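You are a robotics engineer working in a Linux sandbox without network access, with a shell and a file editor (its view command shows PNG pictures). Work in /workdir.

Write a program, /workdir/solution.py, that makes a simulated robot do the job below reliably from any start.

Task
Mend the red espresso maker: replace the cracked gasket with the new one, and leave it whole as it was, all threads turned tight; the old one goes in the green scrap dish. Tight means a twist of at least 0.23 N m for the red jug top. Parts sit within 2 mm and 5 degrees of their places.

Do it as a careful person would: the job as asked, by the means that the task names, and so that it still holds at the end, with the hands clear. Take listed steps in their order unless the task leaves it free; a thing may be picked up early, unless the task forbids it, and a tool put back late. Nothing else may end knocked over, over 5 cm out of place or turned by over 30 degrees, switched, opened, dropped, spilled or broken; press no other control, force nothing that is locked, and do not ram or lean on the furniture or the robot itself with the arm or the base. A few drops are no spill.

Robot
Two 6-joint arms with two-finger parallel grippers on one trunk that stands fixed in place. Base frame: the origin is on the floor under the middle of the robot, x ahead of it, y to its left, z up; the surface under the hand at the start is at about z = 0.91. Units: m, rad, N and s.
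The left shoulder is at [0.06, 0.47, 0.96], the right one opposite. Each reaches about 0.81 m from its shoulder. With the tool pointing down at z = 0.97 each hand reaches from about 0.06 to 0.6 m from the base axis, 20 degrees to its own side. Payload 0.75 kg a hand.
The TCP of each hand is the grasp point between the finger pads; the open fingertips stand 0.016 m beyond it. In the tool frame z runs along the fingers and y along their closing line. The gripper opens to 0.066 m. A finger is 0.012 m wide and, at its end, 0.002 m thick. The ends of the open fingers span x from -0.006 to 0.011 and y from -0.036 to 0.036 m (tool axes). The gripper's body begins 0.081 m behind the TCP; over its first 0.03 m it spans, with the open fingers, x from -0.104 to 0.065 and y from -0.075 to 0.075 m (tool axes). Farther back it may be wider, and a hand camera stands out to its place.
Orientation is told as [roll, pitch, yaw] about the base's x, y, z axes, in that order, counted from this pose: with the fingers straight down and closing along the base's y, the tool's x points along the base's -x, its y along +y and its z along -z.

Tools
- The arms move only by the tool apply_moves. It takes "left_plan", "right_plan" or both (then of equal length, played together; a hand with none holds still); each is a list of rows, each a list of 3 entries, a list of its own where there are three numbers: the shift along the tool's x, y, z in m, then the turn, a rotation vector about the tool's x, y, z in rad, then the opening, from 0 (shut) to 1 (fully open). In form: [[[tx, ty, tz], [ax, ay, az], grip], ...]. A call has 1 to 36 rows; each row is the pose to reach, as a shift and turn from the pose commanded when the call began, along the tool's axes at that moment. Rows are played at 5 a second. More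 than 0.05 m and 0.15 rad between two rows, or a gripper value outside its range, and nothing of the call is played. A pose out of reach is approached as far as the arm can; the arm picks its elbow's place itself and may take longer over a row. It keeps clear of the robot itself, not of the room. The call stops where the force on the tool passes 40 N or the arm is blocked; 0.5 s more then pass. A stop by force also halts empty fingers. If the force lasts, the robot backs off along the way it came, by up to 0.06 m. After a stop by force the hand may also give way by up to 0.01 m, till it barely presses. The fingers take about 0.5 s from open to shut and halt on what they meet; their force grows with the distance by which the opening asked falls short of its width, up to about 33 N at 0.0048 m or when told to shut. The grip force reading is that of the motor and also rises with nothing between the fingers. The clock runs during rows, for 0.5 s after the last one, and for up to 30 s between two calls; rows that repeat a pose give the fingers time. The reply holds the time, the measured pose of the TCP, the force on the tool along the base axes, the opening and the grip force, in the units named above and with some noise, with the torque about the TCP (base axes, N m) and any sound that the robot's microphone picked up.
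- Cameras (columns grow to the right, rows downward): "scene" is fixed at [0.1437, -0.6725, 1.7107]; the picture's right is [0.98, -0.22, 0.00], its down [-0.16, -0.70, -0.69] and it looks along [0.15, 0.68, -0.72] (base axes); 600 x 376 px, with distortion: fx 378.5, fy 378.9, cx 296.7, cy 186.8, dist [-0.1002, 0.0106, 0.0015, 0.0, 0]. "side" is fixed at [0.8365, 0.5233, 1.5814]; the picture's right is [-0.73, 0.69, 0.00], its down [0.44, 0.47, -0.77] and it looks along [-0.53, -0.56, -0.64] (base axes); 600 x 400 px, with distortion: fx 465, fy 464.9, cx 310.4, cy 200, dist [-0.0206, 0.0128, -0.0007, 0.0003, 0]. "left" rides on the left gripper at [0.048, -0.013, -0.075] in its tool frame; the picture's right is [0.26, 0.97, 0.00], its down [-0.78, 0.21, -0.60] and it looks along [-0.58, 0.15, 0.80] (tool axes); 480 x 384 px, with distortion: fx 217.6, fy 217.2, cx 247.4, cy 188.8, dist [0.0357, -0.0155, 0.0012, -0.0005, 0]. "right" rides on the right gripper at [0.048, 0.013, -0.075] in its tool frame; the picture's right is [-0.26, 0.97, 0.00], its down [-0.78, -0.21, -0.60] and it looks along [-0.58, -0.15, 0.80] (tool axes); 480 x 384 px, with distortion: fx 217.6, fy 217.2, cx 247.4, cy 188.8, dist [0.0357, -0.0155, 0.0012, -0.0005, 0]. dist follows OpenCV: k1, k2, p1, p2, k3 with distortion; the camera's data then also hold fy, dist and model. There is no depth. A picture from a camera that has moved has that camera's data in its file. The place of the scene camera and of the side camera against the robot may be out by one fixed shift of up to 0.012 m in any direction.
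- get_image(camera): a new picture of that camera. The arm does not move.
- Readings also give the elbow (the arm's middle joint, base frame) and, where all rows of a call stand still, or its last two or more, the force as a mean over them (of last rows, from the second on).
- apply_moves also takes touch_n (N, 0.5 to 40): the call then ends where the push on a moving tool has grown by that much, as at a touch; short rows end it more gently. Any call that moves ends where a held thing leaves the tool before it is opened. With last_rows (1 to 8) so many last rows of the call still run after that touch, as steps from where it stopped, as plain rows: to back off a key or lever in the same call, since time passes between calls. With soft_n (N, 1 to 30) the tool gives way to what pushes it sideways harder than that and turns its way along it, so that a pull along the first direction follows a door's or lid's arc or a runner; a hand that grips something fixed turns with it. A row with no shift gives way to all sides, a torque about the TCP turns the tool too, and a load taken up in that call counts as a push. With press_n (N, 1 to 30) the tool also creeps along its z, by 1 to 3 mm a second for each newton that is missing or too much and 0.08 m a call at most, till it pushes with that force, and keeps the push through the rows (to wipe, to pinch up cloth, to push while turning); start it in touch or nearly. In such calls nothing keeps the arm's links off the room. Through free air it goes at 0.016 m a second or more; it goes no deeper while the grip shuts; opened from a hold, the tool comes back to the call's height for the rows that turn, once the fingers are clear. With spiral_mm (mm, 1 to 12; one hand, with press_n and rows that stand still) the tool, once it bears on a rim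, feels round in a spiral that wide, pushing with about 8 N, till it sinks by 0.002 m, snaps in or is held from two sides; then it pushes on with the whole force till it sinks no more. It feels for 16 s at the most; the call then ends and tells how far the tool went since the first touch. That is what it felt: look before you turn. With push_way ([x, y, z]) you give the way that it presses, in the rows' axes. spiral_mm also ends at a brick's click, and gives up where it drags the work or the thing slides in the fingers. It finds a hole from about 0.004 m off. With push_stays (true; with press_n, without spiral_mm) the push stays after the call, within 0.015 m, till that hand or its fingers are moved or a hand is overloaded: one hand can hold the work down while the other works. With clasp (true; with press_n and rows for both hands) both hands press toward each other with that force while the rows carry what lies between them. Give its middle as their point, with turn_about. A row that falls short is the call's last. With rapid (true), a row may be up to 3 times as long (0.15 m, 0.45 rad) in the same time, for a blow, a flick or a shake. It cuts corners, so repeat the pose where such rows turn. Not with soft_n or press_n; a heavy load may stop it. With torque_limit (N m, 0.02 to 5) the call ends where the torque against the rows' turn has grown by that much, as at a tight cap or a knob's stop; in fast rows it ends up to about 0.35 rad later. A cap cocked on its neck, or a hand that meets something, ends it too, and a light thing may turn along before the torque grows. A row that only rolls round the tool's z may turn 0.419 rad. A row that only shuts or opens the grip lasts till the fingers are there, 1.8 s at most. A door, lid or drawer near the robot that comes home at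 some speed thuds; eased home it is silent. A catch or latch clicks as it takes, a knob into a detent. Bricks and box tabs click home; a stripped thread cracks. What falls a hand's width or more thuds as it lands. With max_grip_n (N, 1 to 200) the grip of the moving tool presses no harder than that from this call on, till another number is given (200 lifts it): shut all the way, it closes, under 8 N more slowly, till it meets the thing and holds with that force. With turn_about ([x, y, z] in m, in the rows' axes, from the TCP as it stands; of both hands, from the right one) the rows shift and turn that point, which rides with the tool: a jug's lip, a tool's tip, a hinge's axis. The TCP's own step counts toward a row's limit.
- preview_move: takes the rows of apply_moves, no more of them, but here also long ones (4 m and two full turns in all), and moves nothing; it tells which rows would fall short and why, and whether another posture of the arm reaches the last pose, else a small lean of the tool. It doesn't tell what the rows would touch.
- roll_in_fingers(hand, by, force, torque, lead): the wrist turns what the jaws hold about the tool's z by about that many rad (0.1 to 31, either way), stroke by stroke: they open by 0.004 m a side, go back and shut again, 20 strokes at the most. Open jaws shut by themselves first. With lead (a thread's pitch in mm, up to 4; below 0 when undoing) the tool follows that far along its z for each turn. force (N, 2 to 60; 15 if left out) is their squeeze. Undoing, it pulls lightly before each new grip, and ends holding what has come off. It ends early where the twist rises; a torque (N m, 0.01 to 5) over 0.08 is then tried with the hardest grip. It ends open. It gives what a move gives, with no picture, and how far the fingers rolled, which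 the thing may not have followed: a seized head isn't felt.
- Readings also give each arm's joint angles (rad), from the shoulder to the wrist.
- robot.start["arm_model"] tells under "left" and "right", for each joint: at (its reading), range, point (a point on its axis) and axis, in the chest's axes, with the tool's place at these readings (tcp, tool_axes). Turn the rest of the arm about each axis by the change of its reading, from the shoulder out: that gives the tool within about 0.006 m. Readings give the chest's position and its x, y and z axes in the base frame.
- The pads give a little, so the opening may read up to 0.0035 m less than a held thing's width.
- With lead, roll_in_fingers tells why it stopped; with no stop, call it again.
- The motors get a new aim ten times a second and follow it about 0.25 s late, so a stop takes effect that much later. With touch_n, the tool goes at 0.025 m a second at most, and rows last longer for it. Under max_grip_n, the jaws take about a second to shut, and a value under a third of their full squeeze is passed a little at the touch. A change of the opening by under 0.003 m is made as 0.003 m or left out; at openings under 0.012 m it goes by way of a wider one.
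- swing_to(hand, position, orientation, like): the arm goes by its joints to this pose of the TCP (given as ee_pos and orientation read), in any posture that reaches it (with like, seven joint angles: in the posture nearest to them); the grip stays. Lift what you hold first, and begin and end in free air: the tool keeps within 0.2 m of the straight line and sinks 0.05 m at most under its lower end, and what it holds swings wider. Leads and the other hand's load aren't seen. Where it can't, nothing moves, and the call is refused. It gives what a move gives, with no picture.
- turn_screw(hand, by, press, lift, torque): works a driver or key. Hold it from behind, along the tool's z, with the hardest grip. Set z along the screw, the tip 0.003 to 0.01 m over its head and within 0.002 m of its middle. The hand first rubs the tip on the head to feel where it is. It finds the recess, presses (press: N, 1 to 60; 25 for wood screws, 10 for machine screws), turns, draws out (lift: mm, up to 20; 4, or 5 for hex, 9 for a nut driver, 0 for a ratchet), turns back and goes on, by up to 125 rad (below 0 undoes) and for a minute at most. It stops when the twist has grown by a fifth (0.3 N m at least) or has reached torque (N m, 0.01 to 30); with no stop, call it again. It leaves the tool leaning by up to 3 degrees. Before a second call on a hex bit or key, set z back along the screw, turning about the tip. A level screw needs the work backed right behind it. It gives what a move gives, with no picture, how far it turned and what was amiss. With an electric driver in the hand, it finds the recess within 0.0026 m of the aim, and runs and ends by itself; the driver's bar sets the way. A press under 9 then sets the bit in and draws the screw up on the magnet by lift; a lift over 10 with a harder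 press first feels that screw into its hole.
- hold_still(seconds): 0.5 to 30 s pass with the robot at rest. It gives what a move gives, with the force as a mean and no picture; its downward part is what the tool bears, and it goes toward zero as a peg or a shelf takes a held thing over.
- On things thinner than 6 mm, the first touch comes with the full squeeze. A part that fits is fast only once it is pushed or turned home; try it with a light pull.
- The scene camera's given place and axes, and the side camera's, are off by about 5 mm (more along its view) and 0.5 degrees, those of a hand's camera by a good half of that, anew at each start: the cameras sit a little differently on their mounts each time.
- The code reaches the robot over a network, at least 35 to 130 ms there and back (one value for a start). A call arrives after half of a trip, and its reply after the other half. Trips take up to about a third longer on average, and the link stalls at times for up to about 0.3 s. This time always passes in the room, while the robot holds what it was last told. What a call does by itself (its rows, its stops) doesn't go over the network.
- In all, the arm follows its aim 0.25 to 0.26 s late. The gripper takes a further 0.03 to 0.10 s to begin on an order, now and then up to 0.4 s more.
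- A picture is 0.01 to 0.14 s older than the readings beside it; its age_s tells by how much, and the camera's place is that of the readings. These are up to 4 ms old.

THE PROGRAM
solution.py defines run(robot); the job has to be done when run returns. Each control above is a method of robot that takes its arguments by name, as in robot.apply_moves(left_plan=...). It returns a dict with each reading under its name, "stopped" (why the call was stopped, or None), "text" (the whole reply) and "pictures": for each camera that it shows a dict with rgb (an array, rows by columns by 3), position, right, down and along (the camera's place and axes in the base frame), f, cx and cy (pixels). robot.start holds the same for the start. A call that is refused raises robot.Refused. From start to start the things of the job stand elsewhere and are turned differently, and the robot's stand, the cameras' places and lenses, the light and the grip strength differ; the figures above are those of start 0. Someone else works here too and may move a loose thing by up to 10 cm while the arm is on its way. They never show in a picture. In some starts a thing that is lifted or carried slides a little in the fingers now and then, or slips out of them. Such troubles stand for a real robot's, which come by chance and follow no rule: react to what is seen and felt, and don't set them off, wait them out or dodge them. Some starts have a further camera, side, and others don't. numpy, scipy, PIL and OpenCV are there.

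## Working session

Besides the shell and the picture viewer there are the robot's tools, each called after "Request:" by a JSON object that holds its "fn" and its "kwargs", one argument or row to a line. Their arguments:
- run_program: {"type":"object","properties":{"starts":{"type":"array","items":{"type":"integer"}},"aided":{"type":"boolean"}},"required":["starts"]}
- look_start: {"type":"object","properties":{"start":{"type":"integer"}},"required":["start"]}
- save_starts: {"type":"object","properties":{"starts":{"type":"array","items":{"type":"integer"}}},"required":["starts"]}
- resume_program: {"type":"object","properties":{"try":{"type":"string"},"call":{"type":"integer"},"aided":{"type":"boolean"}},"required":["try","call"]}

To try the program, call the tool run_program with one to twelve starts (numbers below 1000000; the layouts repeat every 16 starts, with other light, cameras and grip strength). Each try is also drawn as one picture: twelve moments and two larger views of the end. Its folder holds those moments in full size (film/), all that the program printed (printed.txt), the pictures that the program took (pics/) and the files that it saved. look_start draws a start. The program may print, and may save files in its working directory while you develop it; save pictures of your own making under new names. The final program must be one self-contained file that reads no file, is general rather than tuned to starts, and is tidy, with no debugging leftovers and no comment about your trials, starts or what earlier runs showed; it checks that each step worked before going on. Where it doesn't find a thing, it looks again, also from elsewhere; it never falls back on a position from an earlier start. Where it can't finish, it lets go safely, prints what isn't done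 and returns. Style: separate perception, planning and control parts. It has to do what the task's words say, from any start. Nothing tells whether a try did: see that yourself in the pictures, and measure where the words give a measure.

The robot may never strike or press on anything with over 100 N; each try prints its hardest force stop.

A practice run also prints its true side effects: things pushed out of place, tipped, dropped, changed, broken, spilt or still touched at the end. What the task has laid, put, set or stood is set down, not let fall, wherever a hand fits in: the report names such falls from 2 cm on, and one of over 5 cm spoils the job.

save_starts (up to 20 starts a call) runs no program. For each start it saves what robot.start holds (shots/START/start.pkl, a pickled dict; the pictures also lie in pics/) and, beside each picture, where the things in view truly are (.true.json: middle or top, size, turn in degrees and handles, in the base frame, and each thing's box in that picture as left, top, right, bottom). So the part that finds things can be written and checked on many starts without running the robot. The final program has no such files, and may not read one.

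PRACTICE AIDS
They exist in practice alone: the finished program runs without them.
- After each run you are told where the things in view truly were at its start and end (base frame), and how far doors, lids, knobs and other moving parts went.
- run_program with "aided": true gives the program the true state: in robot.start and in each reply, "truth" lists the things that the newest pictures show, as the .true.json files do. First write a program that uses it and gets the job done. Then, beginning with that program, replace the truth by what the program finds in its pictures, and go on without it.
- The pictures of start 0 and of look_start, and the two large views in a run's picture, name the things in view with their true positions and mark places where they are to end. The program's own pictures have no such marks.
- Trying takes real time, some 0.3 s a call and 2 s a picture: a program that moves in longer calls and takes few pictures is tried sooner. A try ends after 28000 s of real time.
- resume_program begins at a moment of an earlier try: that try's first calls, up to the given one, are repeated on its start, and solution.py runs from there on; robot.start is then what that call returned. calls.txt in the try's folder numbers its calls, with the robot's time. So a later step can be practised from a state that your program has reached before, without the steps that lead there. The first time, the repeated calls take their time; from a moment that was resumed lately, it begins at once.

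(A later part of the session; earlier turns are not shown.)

```bash
cd /workdir; cat src/b_counter.py src/c_things.py
```

```text
# ----------------------------------------------------------------------------
# Perception: pictures, and where they were taken from
# ----------------------------------------------------------------------------

MAP_ORIGIN = np.array([0.22, -0.50])
MAP_SHAPE = (1140, 660)
MAP_STEP = 0.001
MAP_X, MAP_Y = np.meshgrid((MAP_ORIGIN[0] + MAP_STEP * np.arange(MAP_SHAPE[1])).astype(np.float32),
                           (MAP_ORIGIN[1] + MAP_STEP * np.arange(MAP_SHAPE[0])).astype(np.float32))


class View:
    """A picture with its lens and the best known pose of its camera."""

    def __init__(self, camera, picture):
        self.camera = camera
        self.rgb = np.asarray(picture["rgb"])[..., :3]
        self.height, self.width = self.rgb.shape[:2]
        self.focal = (float(picture["f"]), float(picture.get("fy", picture["f"])))
        self.centre = (float(picture["cx"]), float(picture["cy"]))
        self.distortion = [float(k) for k in picture.get("dist", [0] * 5)]
        self.told = Pose(picture["position"],
                         squared_up(np.array([picture["right"], picture["down"], picture["along"]]).T))
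        self.pose = self.told
        self.located = False
        self.smooth = cv2.GaussianBlur(self.rgb.astype(np.float32), (0, 0), 0.6)
        self.light = self.smooth.mean(2)
        self.level, self.tint = self._counter_colour()
        self.colour = self.smooth / (self.level * np.exp(self.tint))

    def _counter_colour(self):
        """Brightness and colour cast, taken from the bare counter."""
        spots = np.stack([MAP_X[200:1050:4, 80:430:4], MAP_Y[200:1050:4, 80:430:4]], -1).reshape(-1, 2)
        spots = np.c_[spots, np.full(len(spots), COUNTER)]
        pixels = self.project(spots)[self.shows(spots)].astype(int)
        rgb = self.smooth[pixels[:, 1], pixels[:, 0]] if len(pixels) > 50 else self.smooth[::4, ::4].reshape(-1, 3)
        light = rgb.mean(1) + 1
        cast = np.log((rgb + 1) / light[:, None])
        bare = (light > 0.6 * np.percentile(light, 85)) & (np.abs(cast).max(1) < 0.3)
        if bare.sum() < 20:
            bare[:] = True
        return float(np.median(light[bare])), np.median(cast[bare], 0).astype(np.float32)

    def pixels(self, local):
        depth = np.maximum(local[..., 2], 1e-4)
        x = np.clip(local[..., 0] / depth, -1.7, 1.7)
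        y = np.clip(local[..., 1] / depth, -1.7, 1.7)
        k1, k2, p1, p2, k3 = self.distortion
        r2 = x * x + y * y
        gain = 1 + r2 * (k1 + r2 * (k2 + r2 * k3))
        u = x * gain + 2 * p1 * x * y + p2 * (r2 + 2 * x * x)
        v = y * gain + p1 * (r2 + 2 * y * y) + 2 * p2 * x * y
        return np.stack([u * self.focal[0] + self.centre[0], v * self.focal[1] + self.centre[1]], -1)

    def project(self, points):
        return self.pixels(self.pose.inward(points))

    def inside(self, pixels, margin=2):
        return ((pixels[..., 0] > margin) & (pixels[..., 0] < self.width - 1 - margin)
                & (pixels[..., 1] > margin) & (pixels[..., 1] < self.height - 1 - margin))

    def shows(self, points):
        local = self.pose.inward(points)
        return (np.hypot(local[..., 0], local[..., 1]) < 1.6 * local[..., 2]) & self.inside(self.pixels(local))

    def rays(self, pixels):
        pixels = np.asarray(pixels, float)
        lens = np.array([[self.focal[0], 0, self.centre[0]], [0, self.focal[1], self.centre[1]], [0, 0, 1]])
        flat = cv2.undistortPoints(pixels.reshape(-1, 1, 2), lens, np.array(self.distortion)).reshape(pixels.shape)
        return np.concatenate([flat, np.ones(flat.shape[:-1] + (1,))], -1) @ self.pose.R.T

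    def at_height(self, pixels, height):
        rays = self.rays(pixels)
        return self.pose.p + rays * ((COUNTER + height - self.pose.p[2]) / rays[..., 2:])

    def sample(self, image, points):
        pixels = self.project(points)
        return map_coordinates(image, [pixels[..., 1], pixels[..., 0]], order=1, mode="nearest")

    def bare_counter(self):
        """Mask of what has the counter's colour, its small speckles included."""
        colour = cv2.GaussianBlur(self.colour, (0, 0), 0.8) + 0.06
        light = colour.mean(2)
        tinted = np.abs(np.log(colour / light[..., None])).max(2) > 0.17
        dark = light < 0.5
        large = cv2.morphologyEx((tinted | dark).astype(np.uint8), cv2.MORPH_OPEN, disc(5))
        bright = cv2.morphologyEx((tinted & ~dark).astype(np.uint8), cv2.MORPH_OPEN, disc(1))
        return ((cv2.dilate(large, disc(3)) | cv2.dilate(bright, disc(2))) == 0).astype(np.uint8)

    def speckles(self, blur=1.0):
        """The counter's pattern as seen from straight above: pattern, where it is valid, size of a pixel there."""
        p, R = self.pose.p.astype(np.float32), self.pose.R.astype(np.float32)
        x, y, drop = MAP_X - p[0], MAP_Y - p[1], np.float32(max(p[2] - COUNTER, 0.005))
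        local = np.stack([x * R[0, k] + y * R[1, k] - drop * R[2, k] for k in range(3)], -1)
        pixels = self.pixels(local)
        u, v = np.ascontiguousarray(pixels[..., 0]), np.ascontiguousarray(pixels[..., 1])
        depth = np.maximum(local[..., 2], 1e-3)
        size = np.sqrt(depth ** 3 / drop) / self.focal[0] * ((x * x + y * y) / drop ** 2 + 1) ** 0.125
        valid = (self.inside(pixels) & (np.hypot(local[..., 0], local[..., 1]) < 1.6 * local[..., 2]) & (size < 0.006)
                 & (cv2.remap(self.bare_counter(), u, v, cv2.INTER_NEAREST) > 0)).astype(np.float32)
        grey = cv2.remap(np.log(self.light + 0.1 * self.level), u, v, cv2.INTER_CUBIC)
        ground = cv2.GaussianBlur(grey * valid, (0, 0), 6) / (cv2.GaussianBlur(valid, (0, 0), 6) + 1e-3)
        return cv2.GaussianBlur((grey - ground) * valid, (0, 0), blur) * valid, valid, size


def match_speckles(known, seen, reach, half=16, stride=16, least=0.55):
    """Finds patches of one top view in another; gives their places on the counter in both."""
    side, rim = 2 * half + 1, half + reach
    usable = ((cv2.blur(seen[1], (side, side)) > 0.85) & (cv2.blur(known[1], (side, side)) > 0.6)
              & (cv2.blur(seen[0] ** 2, (side, side)) > 0.015 ** 2))
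    pairs = []
    for y, x in np.argwhere(usable[rim:-rim:stride, rim:-rim:stride]) * stride + rim:
        score = cv2.matchTemplate(known[0][y - rim:y + rim + 1, x - rim:x + rim + 1],
                                  seen[0][y - half:y + half + 1, x - half:x + half + 1], cv2.TM_CCOEFF_NORMED)
        _, best, _, (i, j) = cv2.minMaxLoc(score)
        if best > least and 0 < i < 2 * reach and 0 < j < 2 * reach:
            dx = 0.5 * (score[j, i + 1] - score[j, i - 1]) / (2 * best - score[j, i + 1] - score[j, i - 1] + 1e-9)
            dy = 0.5 * (score[j + 1, i] - score[j - 1, i]) / (2 * best - score[j + 1, i] - score[j - 1, i] + 1e-9)
            pairs.append((x + i - reach + dx, y + j - reach + dy, x, y))
    pairs = np.array(pairs).reshape(-1, 4)
    return MAP_ORIGIN + MAP_STEP * pairs[:, :2], MAP_ORIGIN + MAP_STEP * pairs[:, 2:]


def consistent(first, second, tolerance):
    """Keeps the matches that fit one plane."""
    if len(first) >= 10:
        found, keep = cv2.findHomography(second * 1000, first * 1000, cv2.RANSAC, tolerance * 1000, maxIters=3000)
        if found is not None and keep.sum() >= 10:
            return first[keep.ravel() > 0], second[keep.ravel() > 0]
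    return first[:0], second[:0]


def on_counter(places):
    return np.c_[places, np.full(len(places), COUNTER)]


def counter_hits(pose, local_rays):
    rays = local_rays @ pose.R.T
    return pose.p[:2] + rays[:, :2] * ((COUNTER - pose.p[2]) / rays[:, 2:])


class CounterMap:
    """A picture of the counter's speckles, made in this run, against which each camera is located."""

    WIDE = ((45, 22, 0.004, 1.5), (10, 18, 0.002, 1.2), (4, 16, 0.0012, 1.0))
    NARROW = ((12, 16, 0.002, 1.0), (4, 14, 0.001, 0.8))

    def __init__(self):
        self.views = []
        self._clear()

    def _clear(self):
        self.total = np.zeros(MAP_SHAPE, np.float32)
        self.weight = np.zeros(MAP_SHAPE, np.float32)

    def _paint(self, view):
        pattern, valid, size = view.speckles(0.7)
        weight = cv2.erode(valid, disc(2)) / (np.maximum(size, 0.0009) * 1000) ** 4
        self.total += pattern * weight
        self.weight += weight
        self.picture = (self.total / (self.weight + 1e-9), (self.weight > 0).astype(np.float32))

    def _repaint(self):
        self._clear()
        for view in self.views:
            self._paint(view)

    def add(self, view):
        view.located = True
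        self.views.append(view)
        self._paint(view)

    def locate(self, view, wide=False):
        """Corrects the view's pose; tells whether that worked."""
        guess = view.pose
        for stages in ([self.WIDE] if wide else [self.NARROW, self.WIDE]):
            for reach, half, tolerance, blur in stages:
                known, seen = match_speckles(self.picture, view.speckles(blur), reach, half, half - 2)
                tried = len(known)
                known, seen = consistent(known, seen, tolerance)
                if not len(known):
                    break
                rays = view.pose.inward(on_counter(seen))
                fit = least_squares(
                    lambda step: np.r_[(counter_hits(guess.nudged(step), rays) - known).ravel() / (0.4 * tolerance),
                                       step / np.repeat([0.015, 0.06], 3)],
                    guess.step_to(view.pose), loss="soft_l1", x_scale=np.repeat([0.01, 0.03], 3))
                view.pose = guess.nudged(fit.x)
            view.matches = len(known)
            if len(known) >= max(25, 0.45 * tried) and norm(view.pose.p - guess.p) < 0.05:
                view.located = True
                return True
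            view.pose = guess
        return False

    def adjust(self):
        """Adjusts the poses of all the map's views together, which also levels the map."""
        views = self.views
        tops = [view.speckles() for view in views]
        links = []
        for i in range(len(views)):
            for j in range(i):
                first, second = consistent(*match_speckles(tops[i], tops[j], 5, 16, 24, 0.6), 0.0012)
                if len(first):
                    column, row = ((second - MAP_ORIGIN) / MAP_STEP).round().astype(int).T
                    spread = 0.0001 + 0.15 * np.hypot(tops[i][2][row, column], tops[j][2][row, column])
                    links.append((i, j, views[i].pose.inward(on_counter(first)),
                                  views[j].pose.inward(on_counter(second)), spread[:, None]))
        trust = np.array([np.repeat([0.012, 0.06] if view.camera in HANDS else [0.008, 0.01], 3) for view in views])

        def misfit(steps):
            steps = steps.reshape(-1, 6)
            poses = [view.told.nudged(step) for view, step in zip(views, steps)]
            parts = [(steps / trust).ravel()]
            for i, j, first, second, spread in links:
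                size = ((poses[i].p[2] + poses[j].p[2] - 2 * COUNTER)
                        / (views[i].pose.p[2] + views[j].pose.p[2] - 2 * COUNTER))
                parts.append(((counter_hits(poses[i], first) - counter_hits(poses[j], second)) / spread / size).ravel())
            return np.concatenate(parts)

        fit = least_squares(misfit, np.concatenate([view.told.step_to(view.pose) for view in views]),
                            loss="soft_l1", x_scale=np.tile(np.repeat([0.01, 0.03], 3), len(views)), max_nfev=12)
        for view, step in zip(views, fit.x.reshape(-1, 6)):
            view.pose = view.told.nudged(step)
        self._repaint()

    def rescale(self, centre, factor):
        for view in self.views:
            view.pose = Pose(centre + factor * (view.pose.p - centre), view.pose.R)
        self._repaint()


def strongest_fall(image, pixels, normals, reach, gap=1.0):
    """Along each normal, the place where the image falls most: offset, size of the fall, values before and after."""
    offsets = np.arange(-reach - gap, reach + gap + 0.01, 0.25)
    line = pixels[:, None] + offsets[None, :, None] * normals[:, None]
    values = map_coordinates(image, [line[..., 1], line[..., 0]], order=1, mode="nearest")
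    span = int(round(8 * gap))
    fall = values[:, :-span] - values[:, span:]
    offsets = offsets[span // 2:-span // 2]
    best = (fall * (1 - 0.4 * (offsets / reach) ** 2)).argmax(1)
    rows = np.arange(len(pixels))
    peak = fall[rows, best]
    weight = np.maximum(fall - 0.6 * peak[:, None], 0) * (np.abs(offsets - offsets[best][:, None]) < 1.6)
    found = (weight * offsets).sum(1) / (weight.sum(1) + 1e-9)
    return found, peak, values[rows, best], values[rows, best + span]


# Straight edges of a finger in tool axes, y counted outward from its tip's inner face: from, to, samples.
FINGER_EDGES = (((0.00937, 0.00045, 0.01717), (0.01621, 0.01637, -0.018), np.linspace(0.08, 1, 16)),
                ((-0.00052, 0.0, 0.01604), (0.00937, 0.00045, 0.01717), np.linspace(0.2, 0.8, 5)),
                ((-0.02361, 0.00634, -0.048), (-0.00052, 0.0, 0.01604), np.linspace(0, 0.93, 16)))


def fit_mount(nominal, views):
    """The hand camera's true pose in tool axes, from the fingers' outlines in its own pictures."""
    def outline(view):
        points, ways, sides = [], [], []
        for side in (-1, 1):
            for first, last, shares in FINGER_EDGES:
                first, last = ((np.array(end) + [0, view.opening / 2, 0]) * [1, side, 1] for end in (first, last))
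                points += [first + share * (last - first) for share in shares]
                ways += [unit(last - first)] * len(shares)
                sides += [side] * len(shares)
        return np.array(points), np.array(ways), np.array(sides)[:, None]

    step = np.zeros(6)
    for reach in (25, 25, 12, 6, 4, 3):
        mount, marks = nominal.nudged(step), []
        for view in views:
            points, ways, sides = outline(view)
            pixels = view.pixels(mount.inward(points))
            along = unit(view.pixels(mount.inward(points + 1e-4 * ways)) - pixels)
            normals = np.c_[along[:, 1], -along[:, 0]] * sides
            light = view.colour.max(2)
            offset = strongest_fall(-np.log(light + 0.15), pixels, normals, reach)[0]
            pixels = pixels + offset[:, None] * normals
            offset, _, inner, outer = strongest_fall(-light, pixels, normals, 1.5)
            good = view.inside(pixels, 3) & (outer < 1.5 * inner - 0.08)
            marks.append((view, points[good], (pixels + offset[:, None] * normals)[good], normals[good]))

        def misfit(step):
            mount = nominal.nudged(step)
            parts = [((view.pixels(mount.inward(points)) - pixels) * normals).sum(1) / 0.5
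                     for view, points, pixels, normals in marks]
            return np.concatenate(parts + [step / np.repeat([0.003, 0.004], 3)])

        fit = least_squares(misfit, step, loss="cauchy", f_scale=max(1.5, reach / 4), x_scale=0.003)
        step = fit.x
    good = int((np.abs(fit.fun[:-6]) < 1.5).sum())
    return nominal.nudged(step) if good >= 30 * len(views) else None


# ----------------------------------------------------------------------------
# Perception: the things of the job
# ----------------------------------------------------------------------------

# The espresso maker's measures. The jug's frame lies where the boiler's foot is while the two are screwed together,
# with x toward the handle.
RED_PROFILE = [(0.0293 + 0.0077 * share, 0.0705 + 0.0605 * share) for share in np.linspace(0, 1, 13)] + [
    (0.0260, 0.1358), (0.0150, 0.1398)]
LID_HEIGHT, LID_RADIUS = 0.131, 0.037
KNOB_HEIGHT, KNOB_RADIUS = 0.1525, 0.008
HANDLE_LINE = np.array([[0.044, 0, 0.122], [0.050, 0, 0.122], [0.056, 0, 0.120], [0.061, 0, 0.115],
                        [0.063, 0, 0.108], [0.063, 0, 0.100], [0.063, 0, 0.092], [0.063, 0, 0.084]])
SPOUT_LINE = np.array([[-0.039, 0, 0.128], [-0.042, 0, 0.128], [-0.044, 0, 0.129], [-0.039, 0, 0.123]])


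def redness(view):
    colour = view.colour
    return (colour[..., 0] - colour[..., 1:].max(2)) / (colour.sum(2) + 0.25)


def blobs(mask, least):
    """The connected parts of a mask with so many pixels or more, the largest first."""
    count, labels, stats, _ = cv2.connectedComponentsWithStats(mask.astype(np.uint8))
    order = sorted(range(1, count), key=lambda k: -stats[k, cv2.CC_STAT_AREA])
    return [labels == k for k in order if stats[k, cv2.CC_STAT_AREA] >= least]


def pixels_of(mask):
    return np.argwhere(mask)[:, ::-1].astype(float)


def in_work_area(place):
    return 0.2 < place[0] < 0.72 and -0.5 < place[1] < 0.62


def silhouette(view, pose, profile):
    """Outline of a convex turned shape: its points in the shape's frame, their pixels and outward normals."""
    points = np.vstack([circle(radius, height, 96) for radius, height in profile])
    local = view.pose.inward(pose.outward(points))
    if local[:, 2].min() < 0.01:
        return points[:0], np.zeros((0, 2)), np.zeros((0, 2))
    flat = (local[:, :2] / local[:, 2:] * 200).astype(np.float32)
    corners = points[cv2.convexHull(flat, returnPoints=False).ravel()]
    corners = np.vstack([corners, corners[:1]])
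    way = np.r_[0, np.cumsum(np.linalg.norm(np.diff(view.project(pose.outward(corners)), axis=0), axis=1))]
    marks = np.linspace(0, way[-1], 110, endpoint=False)
    points = np.stack([np.interp(marks, way, corners[:, k]) for k in range(3)], 1)
    pixels = view.project(pose.outward(points))
    along = unit(np.roll(pixels, -1, 0) - np.roll(pixels, 1, 0))
    normals = np.c_[along[:, 1], -along[:, 0]]
    return points, pixels, normals * np.sign(((pixels - pixels.mean(0)) * normals).sum())


def fit_edges(views, guess, spread, find_edges, reaches, free_size=False):
    """Fits a thing's pose to edges. find_edges(view, pose, size, reach) gives model points, the pixels where their
    edges were found, the edges' normals and how many were sought. Gives pose, size and the share that fits."""
    spread = np.r_[np.maximum(spread, 1e-6), 0.03 if free_size else 1e-6]
    step, share = np.zeros(7), 0.0
    for reach in reaches:
        pose = guess.nudged(step[:6])
        marks = [(view,) + find_edges(view, pose, 1 + step[6], reach) for view in views]

        def misfit(scaled):
            step = scaled * spread
            pose = guess.nudged(step[:6])
            parts = [((view.project(pose.outward(points * (1 + step[6]))) - pixels) * normals).sum(1) / 0.6
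                     for view, points, pixels, normals, _ in marks]
            return np.concatenate(parts + [scaled])

        if sum(len(mark[1]) for mark in marks) < 12:
            return guess, 1.0, 0.0
        fit = least_squares(misfit, step / spread, loss="cauchy", f_scale=max(1.0, reach / 3), max_nfev=20)
        step = fit.x * spread
        share = (np.abs(fit.fun[:-7]) < 2.0).sum() / max(1, sum(mark[4] for mark in marks))
    return guess.nudged(step[:6]), 1 + step[6], float(share)


def jug_edges(view, pose, size, reach):
    points, pixels, normals = silhouette(view, pose, np.array(RED_PROFILE) * size)
    if not len(points):
        return points, pixels, normals, 0
    offset, fall, inner, outer = strongest_fall(redness(view), pixels, normals, reach, 1.5)
    pixels = pixels + offset[:, None] * normals
    beyond = pixels + 2.5 * normals
    hidden = map_coordinates(view.colour.max(2), beyond.T[::-1], order=1, mode="nearest") < 0.4
    sought = view.inside(pixels, 3) & ~hidden
    good = sought & (fall > 0.06) & (outer < 0.6 * inner)
    return points[good] / size, pixels[good], normals[good], max(int(sought.sum()), 40)


def spot_jug(view, lift=0.0):
    """Rough place of the upright jug from the red patch in one picture, or None."""
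    mask = cv2.morphologyEx((redness(view) > 0.17).astype(np.uint8), cv2.MORPH_CLOSE, disc(2))
    for blob in blobs(mask, 40)[:3]:
        middle = pixels_of(blob).mean(0)
        if view.rays(middle)[2] * (COUNTER + 0.108 + lift - view.pose.p[2]) <= 0:
            continue
        place = view.at_height(middle, 0.108 + lift)
        if in_work_area(place):
            pose = upright(place[0], place[1], lift)
            outline = silhouette(view, pose, RED_PROFILE)[1]
            if len(outline) and 0.25 < blob.sum() / cv2.contourArea(outline.astype(np.float32)) < 1.8:
                return pose
    return None


def handle_yaw(views, pose):
    """The turn of the jug about its own axis that best puts its handle on dark and its spout on red."""
    angles = np.radians(np.arange(0, 360, 2.0))
    score = np.zeros(len(angles))
    across = np.array([[0, -0.003, 0], [0, 0, 0], [0, 0.003, 0]])
    handle = (HANDLE_LINE[:, None] + across).reshape(-1, 3)
    for view in views:
        body = np.zeros(view.light.shape, np.uint8)
        outline = silhouette(view, pose, RED_PROFILE)[1]
        if not len(outline):
            continue
        cv2.fillConvexPoly(body, outline.round().astype(np.int32), 1)
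        red = np.clip(redness(view) / 0.2, 0, 1)
        dark = np.clip((0.65 - view.colour.max(2)) / 0.3, 0, 1) * (1 - red)
        fingers = finger_mask(view)
        for k, angle in enumerate(angles):
            turned = pose @ Pose([0, 0, 0], turn(UP * angle))
            for line, image, weight in ((handle, dark, 1.0), (SPOUT_LINE, red, 0.6)):
                points = turned.outward(line)
                over = view.sample(body, points) > 0
                behind = np.linalg.norm(points - view.pose.p, axis=1) > norm(pose.outward([0, 0, 0.11]) - view.pose.p)
                told = view.shows(points) & ~(view.sample(fingers, points) > 0) & ~(over & (behind | (image is red)))
                score[k] += weight * ((view.sample(image, points) - 0.5) * told).mean()
    score = np.convolve(np.r_[score[-2:], score, score[:2]], np.ones(5) / 5, "valid")
    return pose @ Pose([0, 0, 0], turn(UP * angles[score.argmax()]))


def finger_mask(view):
    """Where a hand's own fingers may stand in its picture."""
    mask = np.zeros(view.light.shape, np.uint8)
    if view.camera in HANDS:
        corners = np.array([[0.0105, 0.0, 0.018], [-0.0015, -0.0005, 0.017], [-0.0285, 0.007, -0.060],
                            [0.0175, 0.0165, -0.018], [0.0245, 0.001, -0.035], [0.0245, 0.030, -0.035],
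                            [0.0245, 0.003, -0.060], [0.0245, 0.030, -0.060]])
        for side in (-1, 1):
            local = view.mount.inward((corners + [0, view.opening / 2, 0]) * [1, side, 1])
            flat = local[:, :2] / np.maximum(local[:, 2:], 0.005) * view.focal + view.centre
            cv2.fillConvexPoly(mask, cv2.convexHull(flat.round().astype(np.int32)), 1)
        mask = cv2.dilate(mask, disc(2))
    return mask


# The filter plate's frame lies in its perforated floor.
PLATE_HOLES = np.vstack([circle(0.00383 * ring, 0.0, 6 * ring) for ring in range(1, 6)])


def plane_view(view, image, pose, half, step):
    """The image as it would look on the xy plane of a pose; rows run along its y."""
    x, y = np.meshgrid(*[np.arange(-round(half / step), round(half / step) + 1) * step] * 2)
    points = pose.outward(np.stack([x, y, np.zeros_like(x)], -1))
    pixels = view.project(points).astype(np.float32)
    flat = cv2.remap(image, pixels[..., 0], pixels[..., 1], cv2.INTER_CUBIC, borderMode=cv2.BORDER_REPLICATE)
    return flat, view.shows(points) & (cv2.remap(finger_mask(view), pixels[..., 0], pixels[..., 1], 0) == 0)


def hole_pattern(view, pose, half, step):
    grey, valid = plane_view(view, np.log(view.rgb.mean(2).astype(np.float32) + 0.1 * view.level), pose, half, step)
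    dark = cv2.GaussianBlur(grey, (0, 0), 0.0013 / step) - cv2.GaussianBlur(grey, (0, 0), 0.0004 / step)
    return np.clip(dark, -0.05, 0.12) * valid, valid


def spot_plate(view, guess, reach):
    """The filter plate's rough pose in the plane of the guess, by the pattern of its holes; None if it isn't there."""
    step = 0.0005
    pattern = hole_pattern(view, guess, reach + 0.022, step)[0]
    best = (0.0, None)
    for size in (0.96, 1.0, 1.04):
        for yaw in np.radians(np.arange(0, 60, 4.0)):
            stencil = np.zeros((89, 89), np.float32)
            for hole in PLATE_HOLES @ turn(UP * yaw).T * size / step + 44:
                cv2.circle(stencil, (int(hole[0] * 16), int(hole[1] * 16)), 14, 1.0, -1, cv2.LINE_8, 4)
            stencil = cv2.GaussianBlur(stencil, (0, 0), 1.0) - cv2.GaussianBlur(stencil, (0, 0), 2.6)
            energy = np.sqrt(cv2.blur(pattern ** 2, (70, 70))[44:-44, 44:-44].clip(0) + 0.01 ** 2) * 70 * norm(stencil)
            _, score, _, corner = cv2.minMaxLoc(cv2.matchTemplate(pattern, stencil, cv2.TM_CCORR) / energy)
            if score > best[0]:
                place = guess.outward(np.r_[(np.array(corner) + 44 - len(pattern) // 2) * step, 0])
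                best = (score, Pose(view.pose.p + (place - view.pose.p) / size, guess.R @ turn(UP * yaw)))
    spot_plate.score = best[0]
    return best[1] if best[0] > 0.35 else None


def hole_edges(view, pose, size, reach):
    """Where the holes are seen, each given twice: for its column and for its row."""
    step = 0.00025
    pattern, valid = hole_pattern(view, pose, 0.024, step)
    places = PLATE_HOLES[:, :2] * size
    window = np.stack(np.mgrid[-6:7, -6:7], -1).reshape(-1, 2) * step
    window = window[np.linalg.norm(window, axis=1) < 0.0016]
    sought = map_coordinates(valid.astype(np.uint8), places.T[::-1] / step + len(pattern) // 2, order=0) > 0
    for _ in range(3):
        around = (places[:, None] + window) / step + len(pattern) // 2
        weight = np.maximum(map_coordinates(pattern, [around[..., 1], around[..., 0]], order=1), 0) ** 2
        places = places + weight @ window / (weight.sum(1, keepdims=True) + 1e-9)
    good = sought & (weight.max(1) > 0.015 ** 2)
    pixels = view.project(pose.outward(np.c_[places, np.zeros(len(places))][good]))
    return (np.repeat(PLATE_HOLES[good], 2, 0), np.repeat(pixels, 2, 0), np.tile(2 * np.eye(2), (good.sum(), 1)),
            2 * max(int(sought.sum()), 45))


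def find_plate(view, guess, reach):
    """The filter plate's full pose, or None."""
    pose = spot_plate(view, guess, reach)
    if pose is None:
        return None
    pose, _, share = fit_edges([view], pose, np.repeat([0.005, 0.15], 3), hole_edges, (3, 3, 3))
    return pose if share > 0.6 else None
```

```bash
cd /workdir; cat src/d_arm.py dev/hook.py dev/common.py
```

```text
# ----------------------------------------------------------------------------
# Planning: the arms' kinematics
# ----------------------------------------------------------------------------

JOINTS = [0, 1, 3, 4, 5, 6]


class Chain:
    """An arm's kinematics, from the model that the robot gives."""

    def __init__(self, start, hand):
        model = start["arm_model"][hand]
        chest = Pose(start["chest position"], squared_up(np.array(start["chest axes"]).T))
        self.zero = np.array(model["at"])[JOINTS]
        self.axes = unit(np.array(model["axis"])[JOINTS]) @ chest.R.T
        self.points = chest.outward(np.array(model["point"])[JOINTS])
        self.tool = chest @ Pose(model["tcp"], squared_up(np.array(model["tool_axes"]).T))
        self.limits = np.array(model["range"])[JOINTS]
        self.shoulder = self.points[1]

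    def links(self, q):
        """The tool's pose, and each joint's axis and a point on it."""
        R, shift, axes, points = np.eye(3), np.zeros(3), [], []
        for axis, point, angle in zip(self.axes, self.points, q - self.zero):
            axes.append(R @ axis)
            points.append(R @ point + shift)
            r = turn(axis * angle)
            shift = shift + R @ (point - r @ point)
            R = R @ r
        return Pose(shift, R) @ self.tool, np.array(axes), np.array(points)

    def pose(self, q):
        return self.links(q)[0]

    def jacobian(self, q):
        pose, axes, points = self.links(q)
        return pose, np.vstack([np.cross(axes, pose.p - points).T, axes.T])

    def solve(self, goal, q):
        """Joint angles near q for a pose, and by how much they miss it."""
        q, weight = np.array(q, float), np.repeat([1.0, 0.2], 3)
        for _ in range(60):
            pose, jacobian = self.jacobian(q)
            miss, jacobian = pose.step_to(goal) * weight, jacobian * weight[:, None]
            if norm(miss) < 2e-6:
                break
            step = np.linalg.solve(jacobian.T @ jacobian + 2e-5 * np.eye(6), jacobian.T @ miss)
            q = np.clip(q + step * min(1, 0.3 / (np.abs(step).max() + 1e-12)), self.limits[:, 0], self.limits[:, 1])
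        return q, norm(miss)

    def load(self, q):
        """The lever of the arm's own weight at each joint, roughly, in m."""
        pose, axes, points = self.links(q)
        masses = ((1, (points[1] + points[2]) / 2, 0.25), (2, points[3], 0.3), (4, pose.outward([0, 0, -0.11]), 0.45))
        lever = np.zeros(6)
        for last, centre, share in masses:
            lever[:last + 1] -= share * np.cross(axes[:last + 1], centre - points[:last + 1])[:, 2]
        return lever


JOINT_SCATTER = np.array([0.0010, 0.0013, 0.0030, 0.0016, 0.0022, 0.0014])


def best_joint_step(effect, miss):
    """A joint that is moved at all lands with some scatter, so only those move that are worth it."""
    options = []
    for code in range(1, 64):
        used = np.array([bool(code >> k & 1) for k in range(6)])
        step = np.zeros(6)
        step[used] = np.linalg.solve(effect[:, used].T @ effect[:, used] + np.eye(used.sum()) / 0.05 ** 2,
                                     effect[:, used].T @ miss)
        left = (miss - effect @ step) ** 2 + ((effect * JOINT_SCATTER * used) ** 2).sum(1)
        options.append((float((left ** 2).sum() + norm(step / 0.05) ** 2), code, step))
    return min(options)[2]


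# ----------------------------------------------------------------------------
# Control: one arm
# ----------------------------------------------------------------------------

class Link:
    """The robot, with its latest readings."""

    def __init__(self, robot):
        self.robot = robot
        self.readings = robot.start

    def call(self, name, **arguments):
        reply = getattr(self.robot, name)(**arguments)
        if "left_ee_pos" in reply:
            self.readings = reply
        return reply

    def view(self, camera):
        return View(camera, self.call("get_image", camera=camera)["pictures"][camera])


class Arm:
    """Moves a hand to true poses. The joints' zero errors are learned from located pictures, and the friction's
    dead band is made up for in the commands."""

    def __init__(self, link, hand, counter):
        self.link, self.hand, self.counter = link, hand, counter
        start = link.robot.start
        self.chain = Chain(start, hand)
        self.nominal_mount = self.chain.tool.inverse() @ View(hand, start["pictures"][hand]).told
        self.mount = self.nominal_mount
        self.forget()
        self.command = self.read_q()
        self.grip = min(1.0, self.opening / FULL_OPENING)
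        self.goal = None
        self.stickiness = np.full((2, 6), 0.85)

    # What is known about the arm

    def reading(self, name):
        return self.link.readings[f"{self.hand}_{name}"]

    @property
    def opening(self):
        return float(self.reading("opening"))

    def read_q(self):
        """The joint angles, whose readings come in coarse steps, refined by the reading of the tool's pose."""
        q = np.array(self.reading("joint angles"))[JOINTS]
        pose, jacobian = self.chain.jacobian(q)
        miss = pose.step_to(Pose(self.reading("ee_pos"), tool_axes(*self.reading("orientation"))))
        noise = np.diag(np.repeat([0.2, 2.5], 3) ** 2)
        return q + jacobian.T @ np.linalg.solve(jacobian @ jacobian.T + noise, miss)

    def forget(self):
        self.errors = np.zeros(9)
        self.doubt = np.diag(np.r_[0.02, 0.02, 0.03, 0.06, 0.04, 0.04, 0.008, 0.008, 0.004] ** 2)
        self.learned_at = None

    def pose_at(self, q):
        return self.chain.pose(q + self.errors[:6]).shifted(self.errors[6:])

    @property
    def pose(self):
        return self.pose_at(self.read_q())

    def q_for(self, goal, near=None):
        near = self.read_q() if near is None else near
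        q, miss = self.chain.solve(goal.shifted(-self.errors[6:]), near + self.errors[:6])
        return q - self.errors[:6], miss

    def learn(self, view):
        """Kalman step on the joints' zero errors and the arm's place in the map."""
        if self.learned_at is not None:
            moved = np.minimum(np.abs(view.q - self.learned_at), 0.3) + 0.01
            self.doubt = self.doubt + np.diag(np.r_[moved * 0.02 ** 2, [moved.max() * 0.001 ** 2] * 3])
        self.learned_at = view.q
        seen = view.pose @ self.mount.inverse()
        before = self.errors
        for _ in range(2):
            jacobian = np.c_[self.chain.jacobian(view.q + self.errors[:6])[1], np.eye(6)[:, :3]]
            miss = self.pose_at(view.q).step_to(seen) + jacobian @ (self.errors - before)
            noise = np.diag(np.repeat([0.0002, 0.001], 3) ** 2)
            gain = self.doubt @ jacobian.T @ np.linalg.inv(jacobian @ self.doubt @ jacobian.T + noise)
            self.errors = before + gain @ miss
        self.doubt = (np.eye(9) - gain @ jacobian) @ self.doubt

    def look(self):
        """A picture from this hand, located on the counter if that can be done."""
        view = self.link.view(self.hand)
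        view.q, view.opening, view.mount = self.read_q(), self.opening, self.mount
        view.pose = self.pose @ self.mount
        if self.counter.locate(view, wide=self.learned_at is None):
            self.learn(view)
        return view

    # Moves

    def sag_and_band(self, q):
        lever = self.chain.load(q)
        sag = lever * [0, 0.07, 0.04, 0, 0, 0]
        band = np.array([0.003, 0.004, 0.004, 0.004, 0.005, 0.005]) + np.abs(lever) * [0, 0.055, 0.04, 0, 0, 0]
        return sag, band

    def _rows(self, commands, grip):
        base = self.chain.pose(self.command).inverse()
        steps = [base @ self.chain.pose(q) for q in commands]
        return [[step.p.tolist(), turn_of(step.R).tolist(), float(grip)] for step in steps]

    def play(self, commands, grip=None, **options):
        """Sends joint commands as rows; tells why the call was stopped, if it was."""
        self.grip = self.grip if grip is None else grip
        for first in range(0, len(commands), 36):
            part = commands[first:first + 36]
            reply = self.link.call("apply_moves", **{f"{self.hand}_plan": self._rows(part, self.grip)}, **options)
            self.command = part[-1]
            if reply["stopped"]:
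                self.swing(self.read_q())
                return reply["stopped"]
        return None

    def _spaced(self, commands, stride=0.04, twist=0.12):
        """The commands with more put between them where a row would be too long."""
        spaced, last = [], self.command
        for q in commands:
            step = self.chain.pose(last).step_to(self.chain.pose(q))
            count = max(1, math.ceil(max(norm(step[:3]) / stride, norm(step[3:]) / twist, np.abs(q - last).max() / 0.3)))
            spaced += [last + (q - last) * k / count for k in range(1, count + 1)]
            last = q
        return spaced

    def _led(self, path):
        """Commands that bring the joints along a path in spite of sag and friction."""
        commands, at = [], self.read_q()
        for q in path:
            sag, band = self.sag_and_band(q)
            commands.append(q - sag + band * np.clip((q - at) / 0.003, -1, 1))
            at = np.where(np.abs(q - at) > 0.003, q, at)
        return commands

    def line(self, goal, stride=0.025, twist=0.1):
        """Joint path along a straight line to a pose."""
        here, q, path = self.pose, self.read_q(), []
        step = here.step_to(goal)
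        count = max(1, math.ceil(max(norm(step[:3]) / stride, norm(step[3:]) / twist)))
        for k in range(1, count + 1):
            q, miss = self.q_for(here.nudged(step * k / count), q)
            if miss > 0.002:
                raise Trouble(f"the {self.hand} arm does not reach")
            path.append(q)
        return path

    def move(self, goal, stride=0.025, twist=0.1, grip=None, **options):
        self.goal = goal
        commands = self._spaced(self._led(self.line(goal, stride, twist)))
        return self.play(commands + commands[-1:], grip, **options)

    def swing(self, q):
        """Goes by the joints to these angles; this also fixes the commanded pose anew."""
        self._swing(self._led([q])[0])

    def _swing(self, command):
        pose = self.chain.pose(command)
        orientation = Rotation.from_matrix(pose.R @ TOOL_DOWN).as_euler("xyz")
        self.link.call("swing_to", hand=self.hand, position=pose.p.tolist(), orientation=orientation.tolist(),
                       like=np.insert(command, 2, 0.0).tolist())
        self.command = command

    def relax(self, grip=None, rows=1, **options):
        """Commands the place where the arm is, so that it neither creeps nor pushes."""
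        q = self.read_q()
        return self.play(self._spaced([q - self.sag_and_band(q)[0]]) + [q - self.sag_and_band(q)[0]] * (rows - 1), grip, **options)

    def miss(self, goal):
        """The step from the tool to a goal, along and about the goal's own axes."""
        return (self.pose.step_to(goal).reshape(2, 3) @ goal.R).ravel()

    def settle(self, goal, slack, tries=20):
        """Fine positioning in free air, till the miss is within the slack on each of the tool's axes."""
        self.goal = goal
        for attempt in range(tries):
            q, miss = self.read_q(), self.miss(goal) / slack
            if np.abs(miss).max() < 1:
                if attempt:
                    return True
                self.relax()
                continue
            effect = np.kron(np.eye(2), goal.R.T) @ self.chain.jacobian(q + self.errors[:6])[1] / slack[:, None]
            step = best_joint_step(effect, miss)
            way, driven = np.sign(step), np.flatnonzero(step)
            sag, band = self.sag_and_band(q)
            edges = (way > 0).astype(int), np.arange(6)
            rest = q + step - sag
            drive = self._spaced([rest + way * band * self.stickiness[edges]])
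            if self.play(drive + drive[-1:] * 3 + [rest]):
                return False
            short = (q + step - self.read_q()) * way + 0.002 * (np.abs(self.read_q() - q) < 0.3 * np.abs(step))
            self.stickiness[edges] = np.clip(self.stickiness[edges] + 0.5 * np.isin(range(6), driven) * short / band, 0.2, 2.5)
        return False



import pickle, time, glob
np.set_printoptions(suppress=True, linewidth=200, precision=4)
class Logged:
    def __init__(s, robot, resume=None):
        s.r = robot; s.start = robot.start; s.Refused = robot.Refused; s.log = []; s.old = []
        if resume:
            s.start, log = pickle.load(open(sorted(glob.glob('/workdir/runs/%s*' % resume[0]))[0] + '/log.pkl', 'rb'))
            s.old = log[:resume[1]]
        s.truth = s.start.get('truth')
    @property
    def replaying(s): return len(s.log) < len(s.old)
    def __getattr__(s, name):
        def f(**k):
            if s.replaying:
                n, k0, r = s.old[len(s.log)]
                assert n == name and k0.get('camera') == k.get('camera'), ('replay differs', len(s.log), n, name)
                if len(s.log) == len(s.old) - 1: print('=== RESUMED')
            else:
                r = getattr(s.r, name)(**k)
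            s.log.append((name, k, r))
            if r.get('truth'): s.truth = r['truth']
            return r
        return f
    def dump(s, extra=None):
        pickle.dump((s.start, s.log), open('log.pkl', 'wb'))
        if extra is not None: pickle.dump(extra, open('extra.pkl', 'wb'))
    def tr(s, *names):
        for t in s.truth or []:
            if any(n in t['name'] for n in names or ('boiler', 'gasket', 'jug', 'funnel', 'basket', 'filter', 'plate')):
                print('      truth', t['name'], t.get('centre'), t.get('yaw'), t.get('tilt'), t.get('foot_top_z'), t.get('size'))
def fmt(step): return '%s mm %s deg' % ((step[:3] * 1000).round(1), np.degrees(step[3:]).round(2))
def fpose(P): return '%s tilt %.1f yaw %.1f' % ((P.p * 1000).round(1), math.degrees(P.tilt), math.degrees(P.yaw))
def run(robot):
    robot = Logged(robot, globals().get("RESUME")); seen = []
    try: explore(robot, seen)
    finally: robot.dump([(v.camera, v.pose.p, v.pose.R, v.located) for v in seen])

def rep(arm, tag, goal=None):
    q = arm.read_q()
    print(tag, arm.hand, 'n', len(arm.link.robot.log), 't', arm.link.readings['clock'], 'q', q.round(2), 'dq', ((q - arm.command) * 1000).round(0), '' if goal is None else fmt(goal.step_to(arm.pose)), 'F', arm.reading('force'), 'T', arm.reading('torque'), 'o', arm.opening, arm.reading('grasp_force'), arm.link.readings['stopped'])

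def survey(robot, seen):
    link = Link(robot); cm = CounterMap()
    arms = {h: Arm(link, h, cm) for h in HANDS}
    L, R = arms['left'], arms['right']
    scene = View('scene', robot.start['pictures']['scene']); cm.add(scene); seen.append(scene)
    jug = spot_jug(scene); print('jug', fpose(jug))
    views = {h: [] for h in HANDS}
    for arm, places in ((L, [(0.33, 0.38, 1.15, -0.3), (0.34, 0.20, 1.15, -0.7)]), (R, [(0.32, -0.25, 1.15, 0.7), (0.30, -0.08, 1.15, 1.0)])):
        for x, y, z, yaw in places:
            goal = Pose([x, y, z], tool_axes(0, 0, yaw))
            arm.swing(arm.q_for(goal)[0]); rep(arm, 'swing', goal)
            v = arm.look(); seen.append(v); print('  located', v.located, v.matches, fmt(v.told.step_to(v.pose)))
            views[arm.hand].append(v)
            if v.located: cm.add(v)
        arm.mount = fit_mount(arm.nominal_mount, views[arm.hand]); print('mount', fmt(arm.nominal_mount.step_to(arm.mount)))
        for v in views[arm.hand]: v.mount = arm.mount
    cm.adjust()
    vs = [v for v in cm.views if v.camera in HANDS]
    jug, size, share = fit_edges(vs, jug, [.03, .03, 0, 0, 0, 0], jug_edges, (25, 15, 8, 4, 3), True); print('jug', fpose(jug), size, share)
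    cm.rescale(jug.p, 1 / size)
    jug = handle_yaw(vs, jug); print('jug', fpose(jug))
    for arm in arms.values():
        arm.forget()
        for v in views[arm.hand]: arm.learn(v)
        print('errors', np.degrees(arm.errors[:6]).round(2), (arm.errors[6:] * 1000).round(1))
    return link, cm, L, R, jug


STIFF = np.array([125, 280, 250, 95, 90, 11.0])
def rejoin(robot, seen):
    link, cm, L, R, jug = survey(robot, seen)
    assert not robot.replaying
    link.readings = robot.r.start
    for arm in (L, R):
        arm.grip = 0.0 if arm.reading('grasp_force') > 1.5 else min(1, arm.opening / FULL_OPENING)
        q = arm.read_q(); arm.swing(q)
    def look(arm, *names):
        before = arm.pose; v = arm.look(); seen.append(v); print('  located', v.located, v.matches, 'surprise', fmt(before.step_to(arm.pose)))
        if names: robot.tr(*names)
        return v
    return link, cm, L, R, look
```

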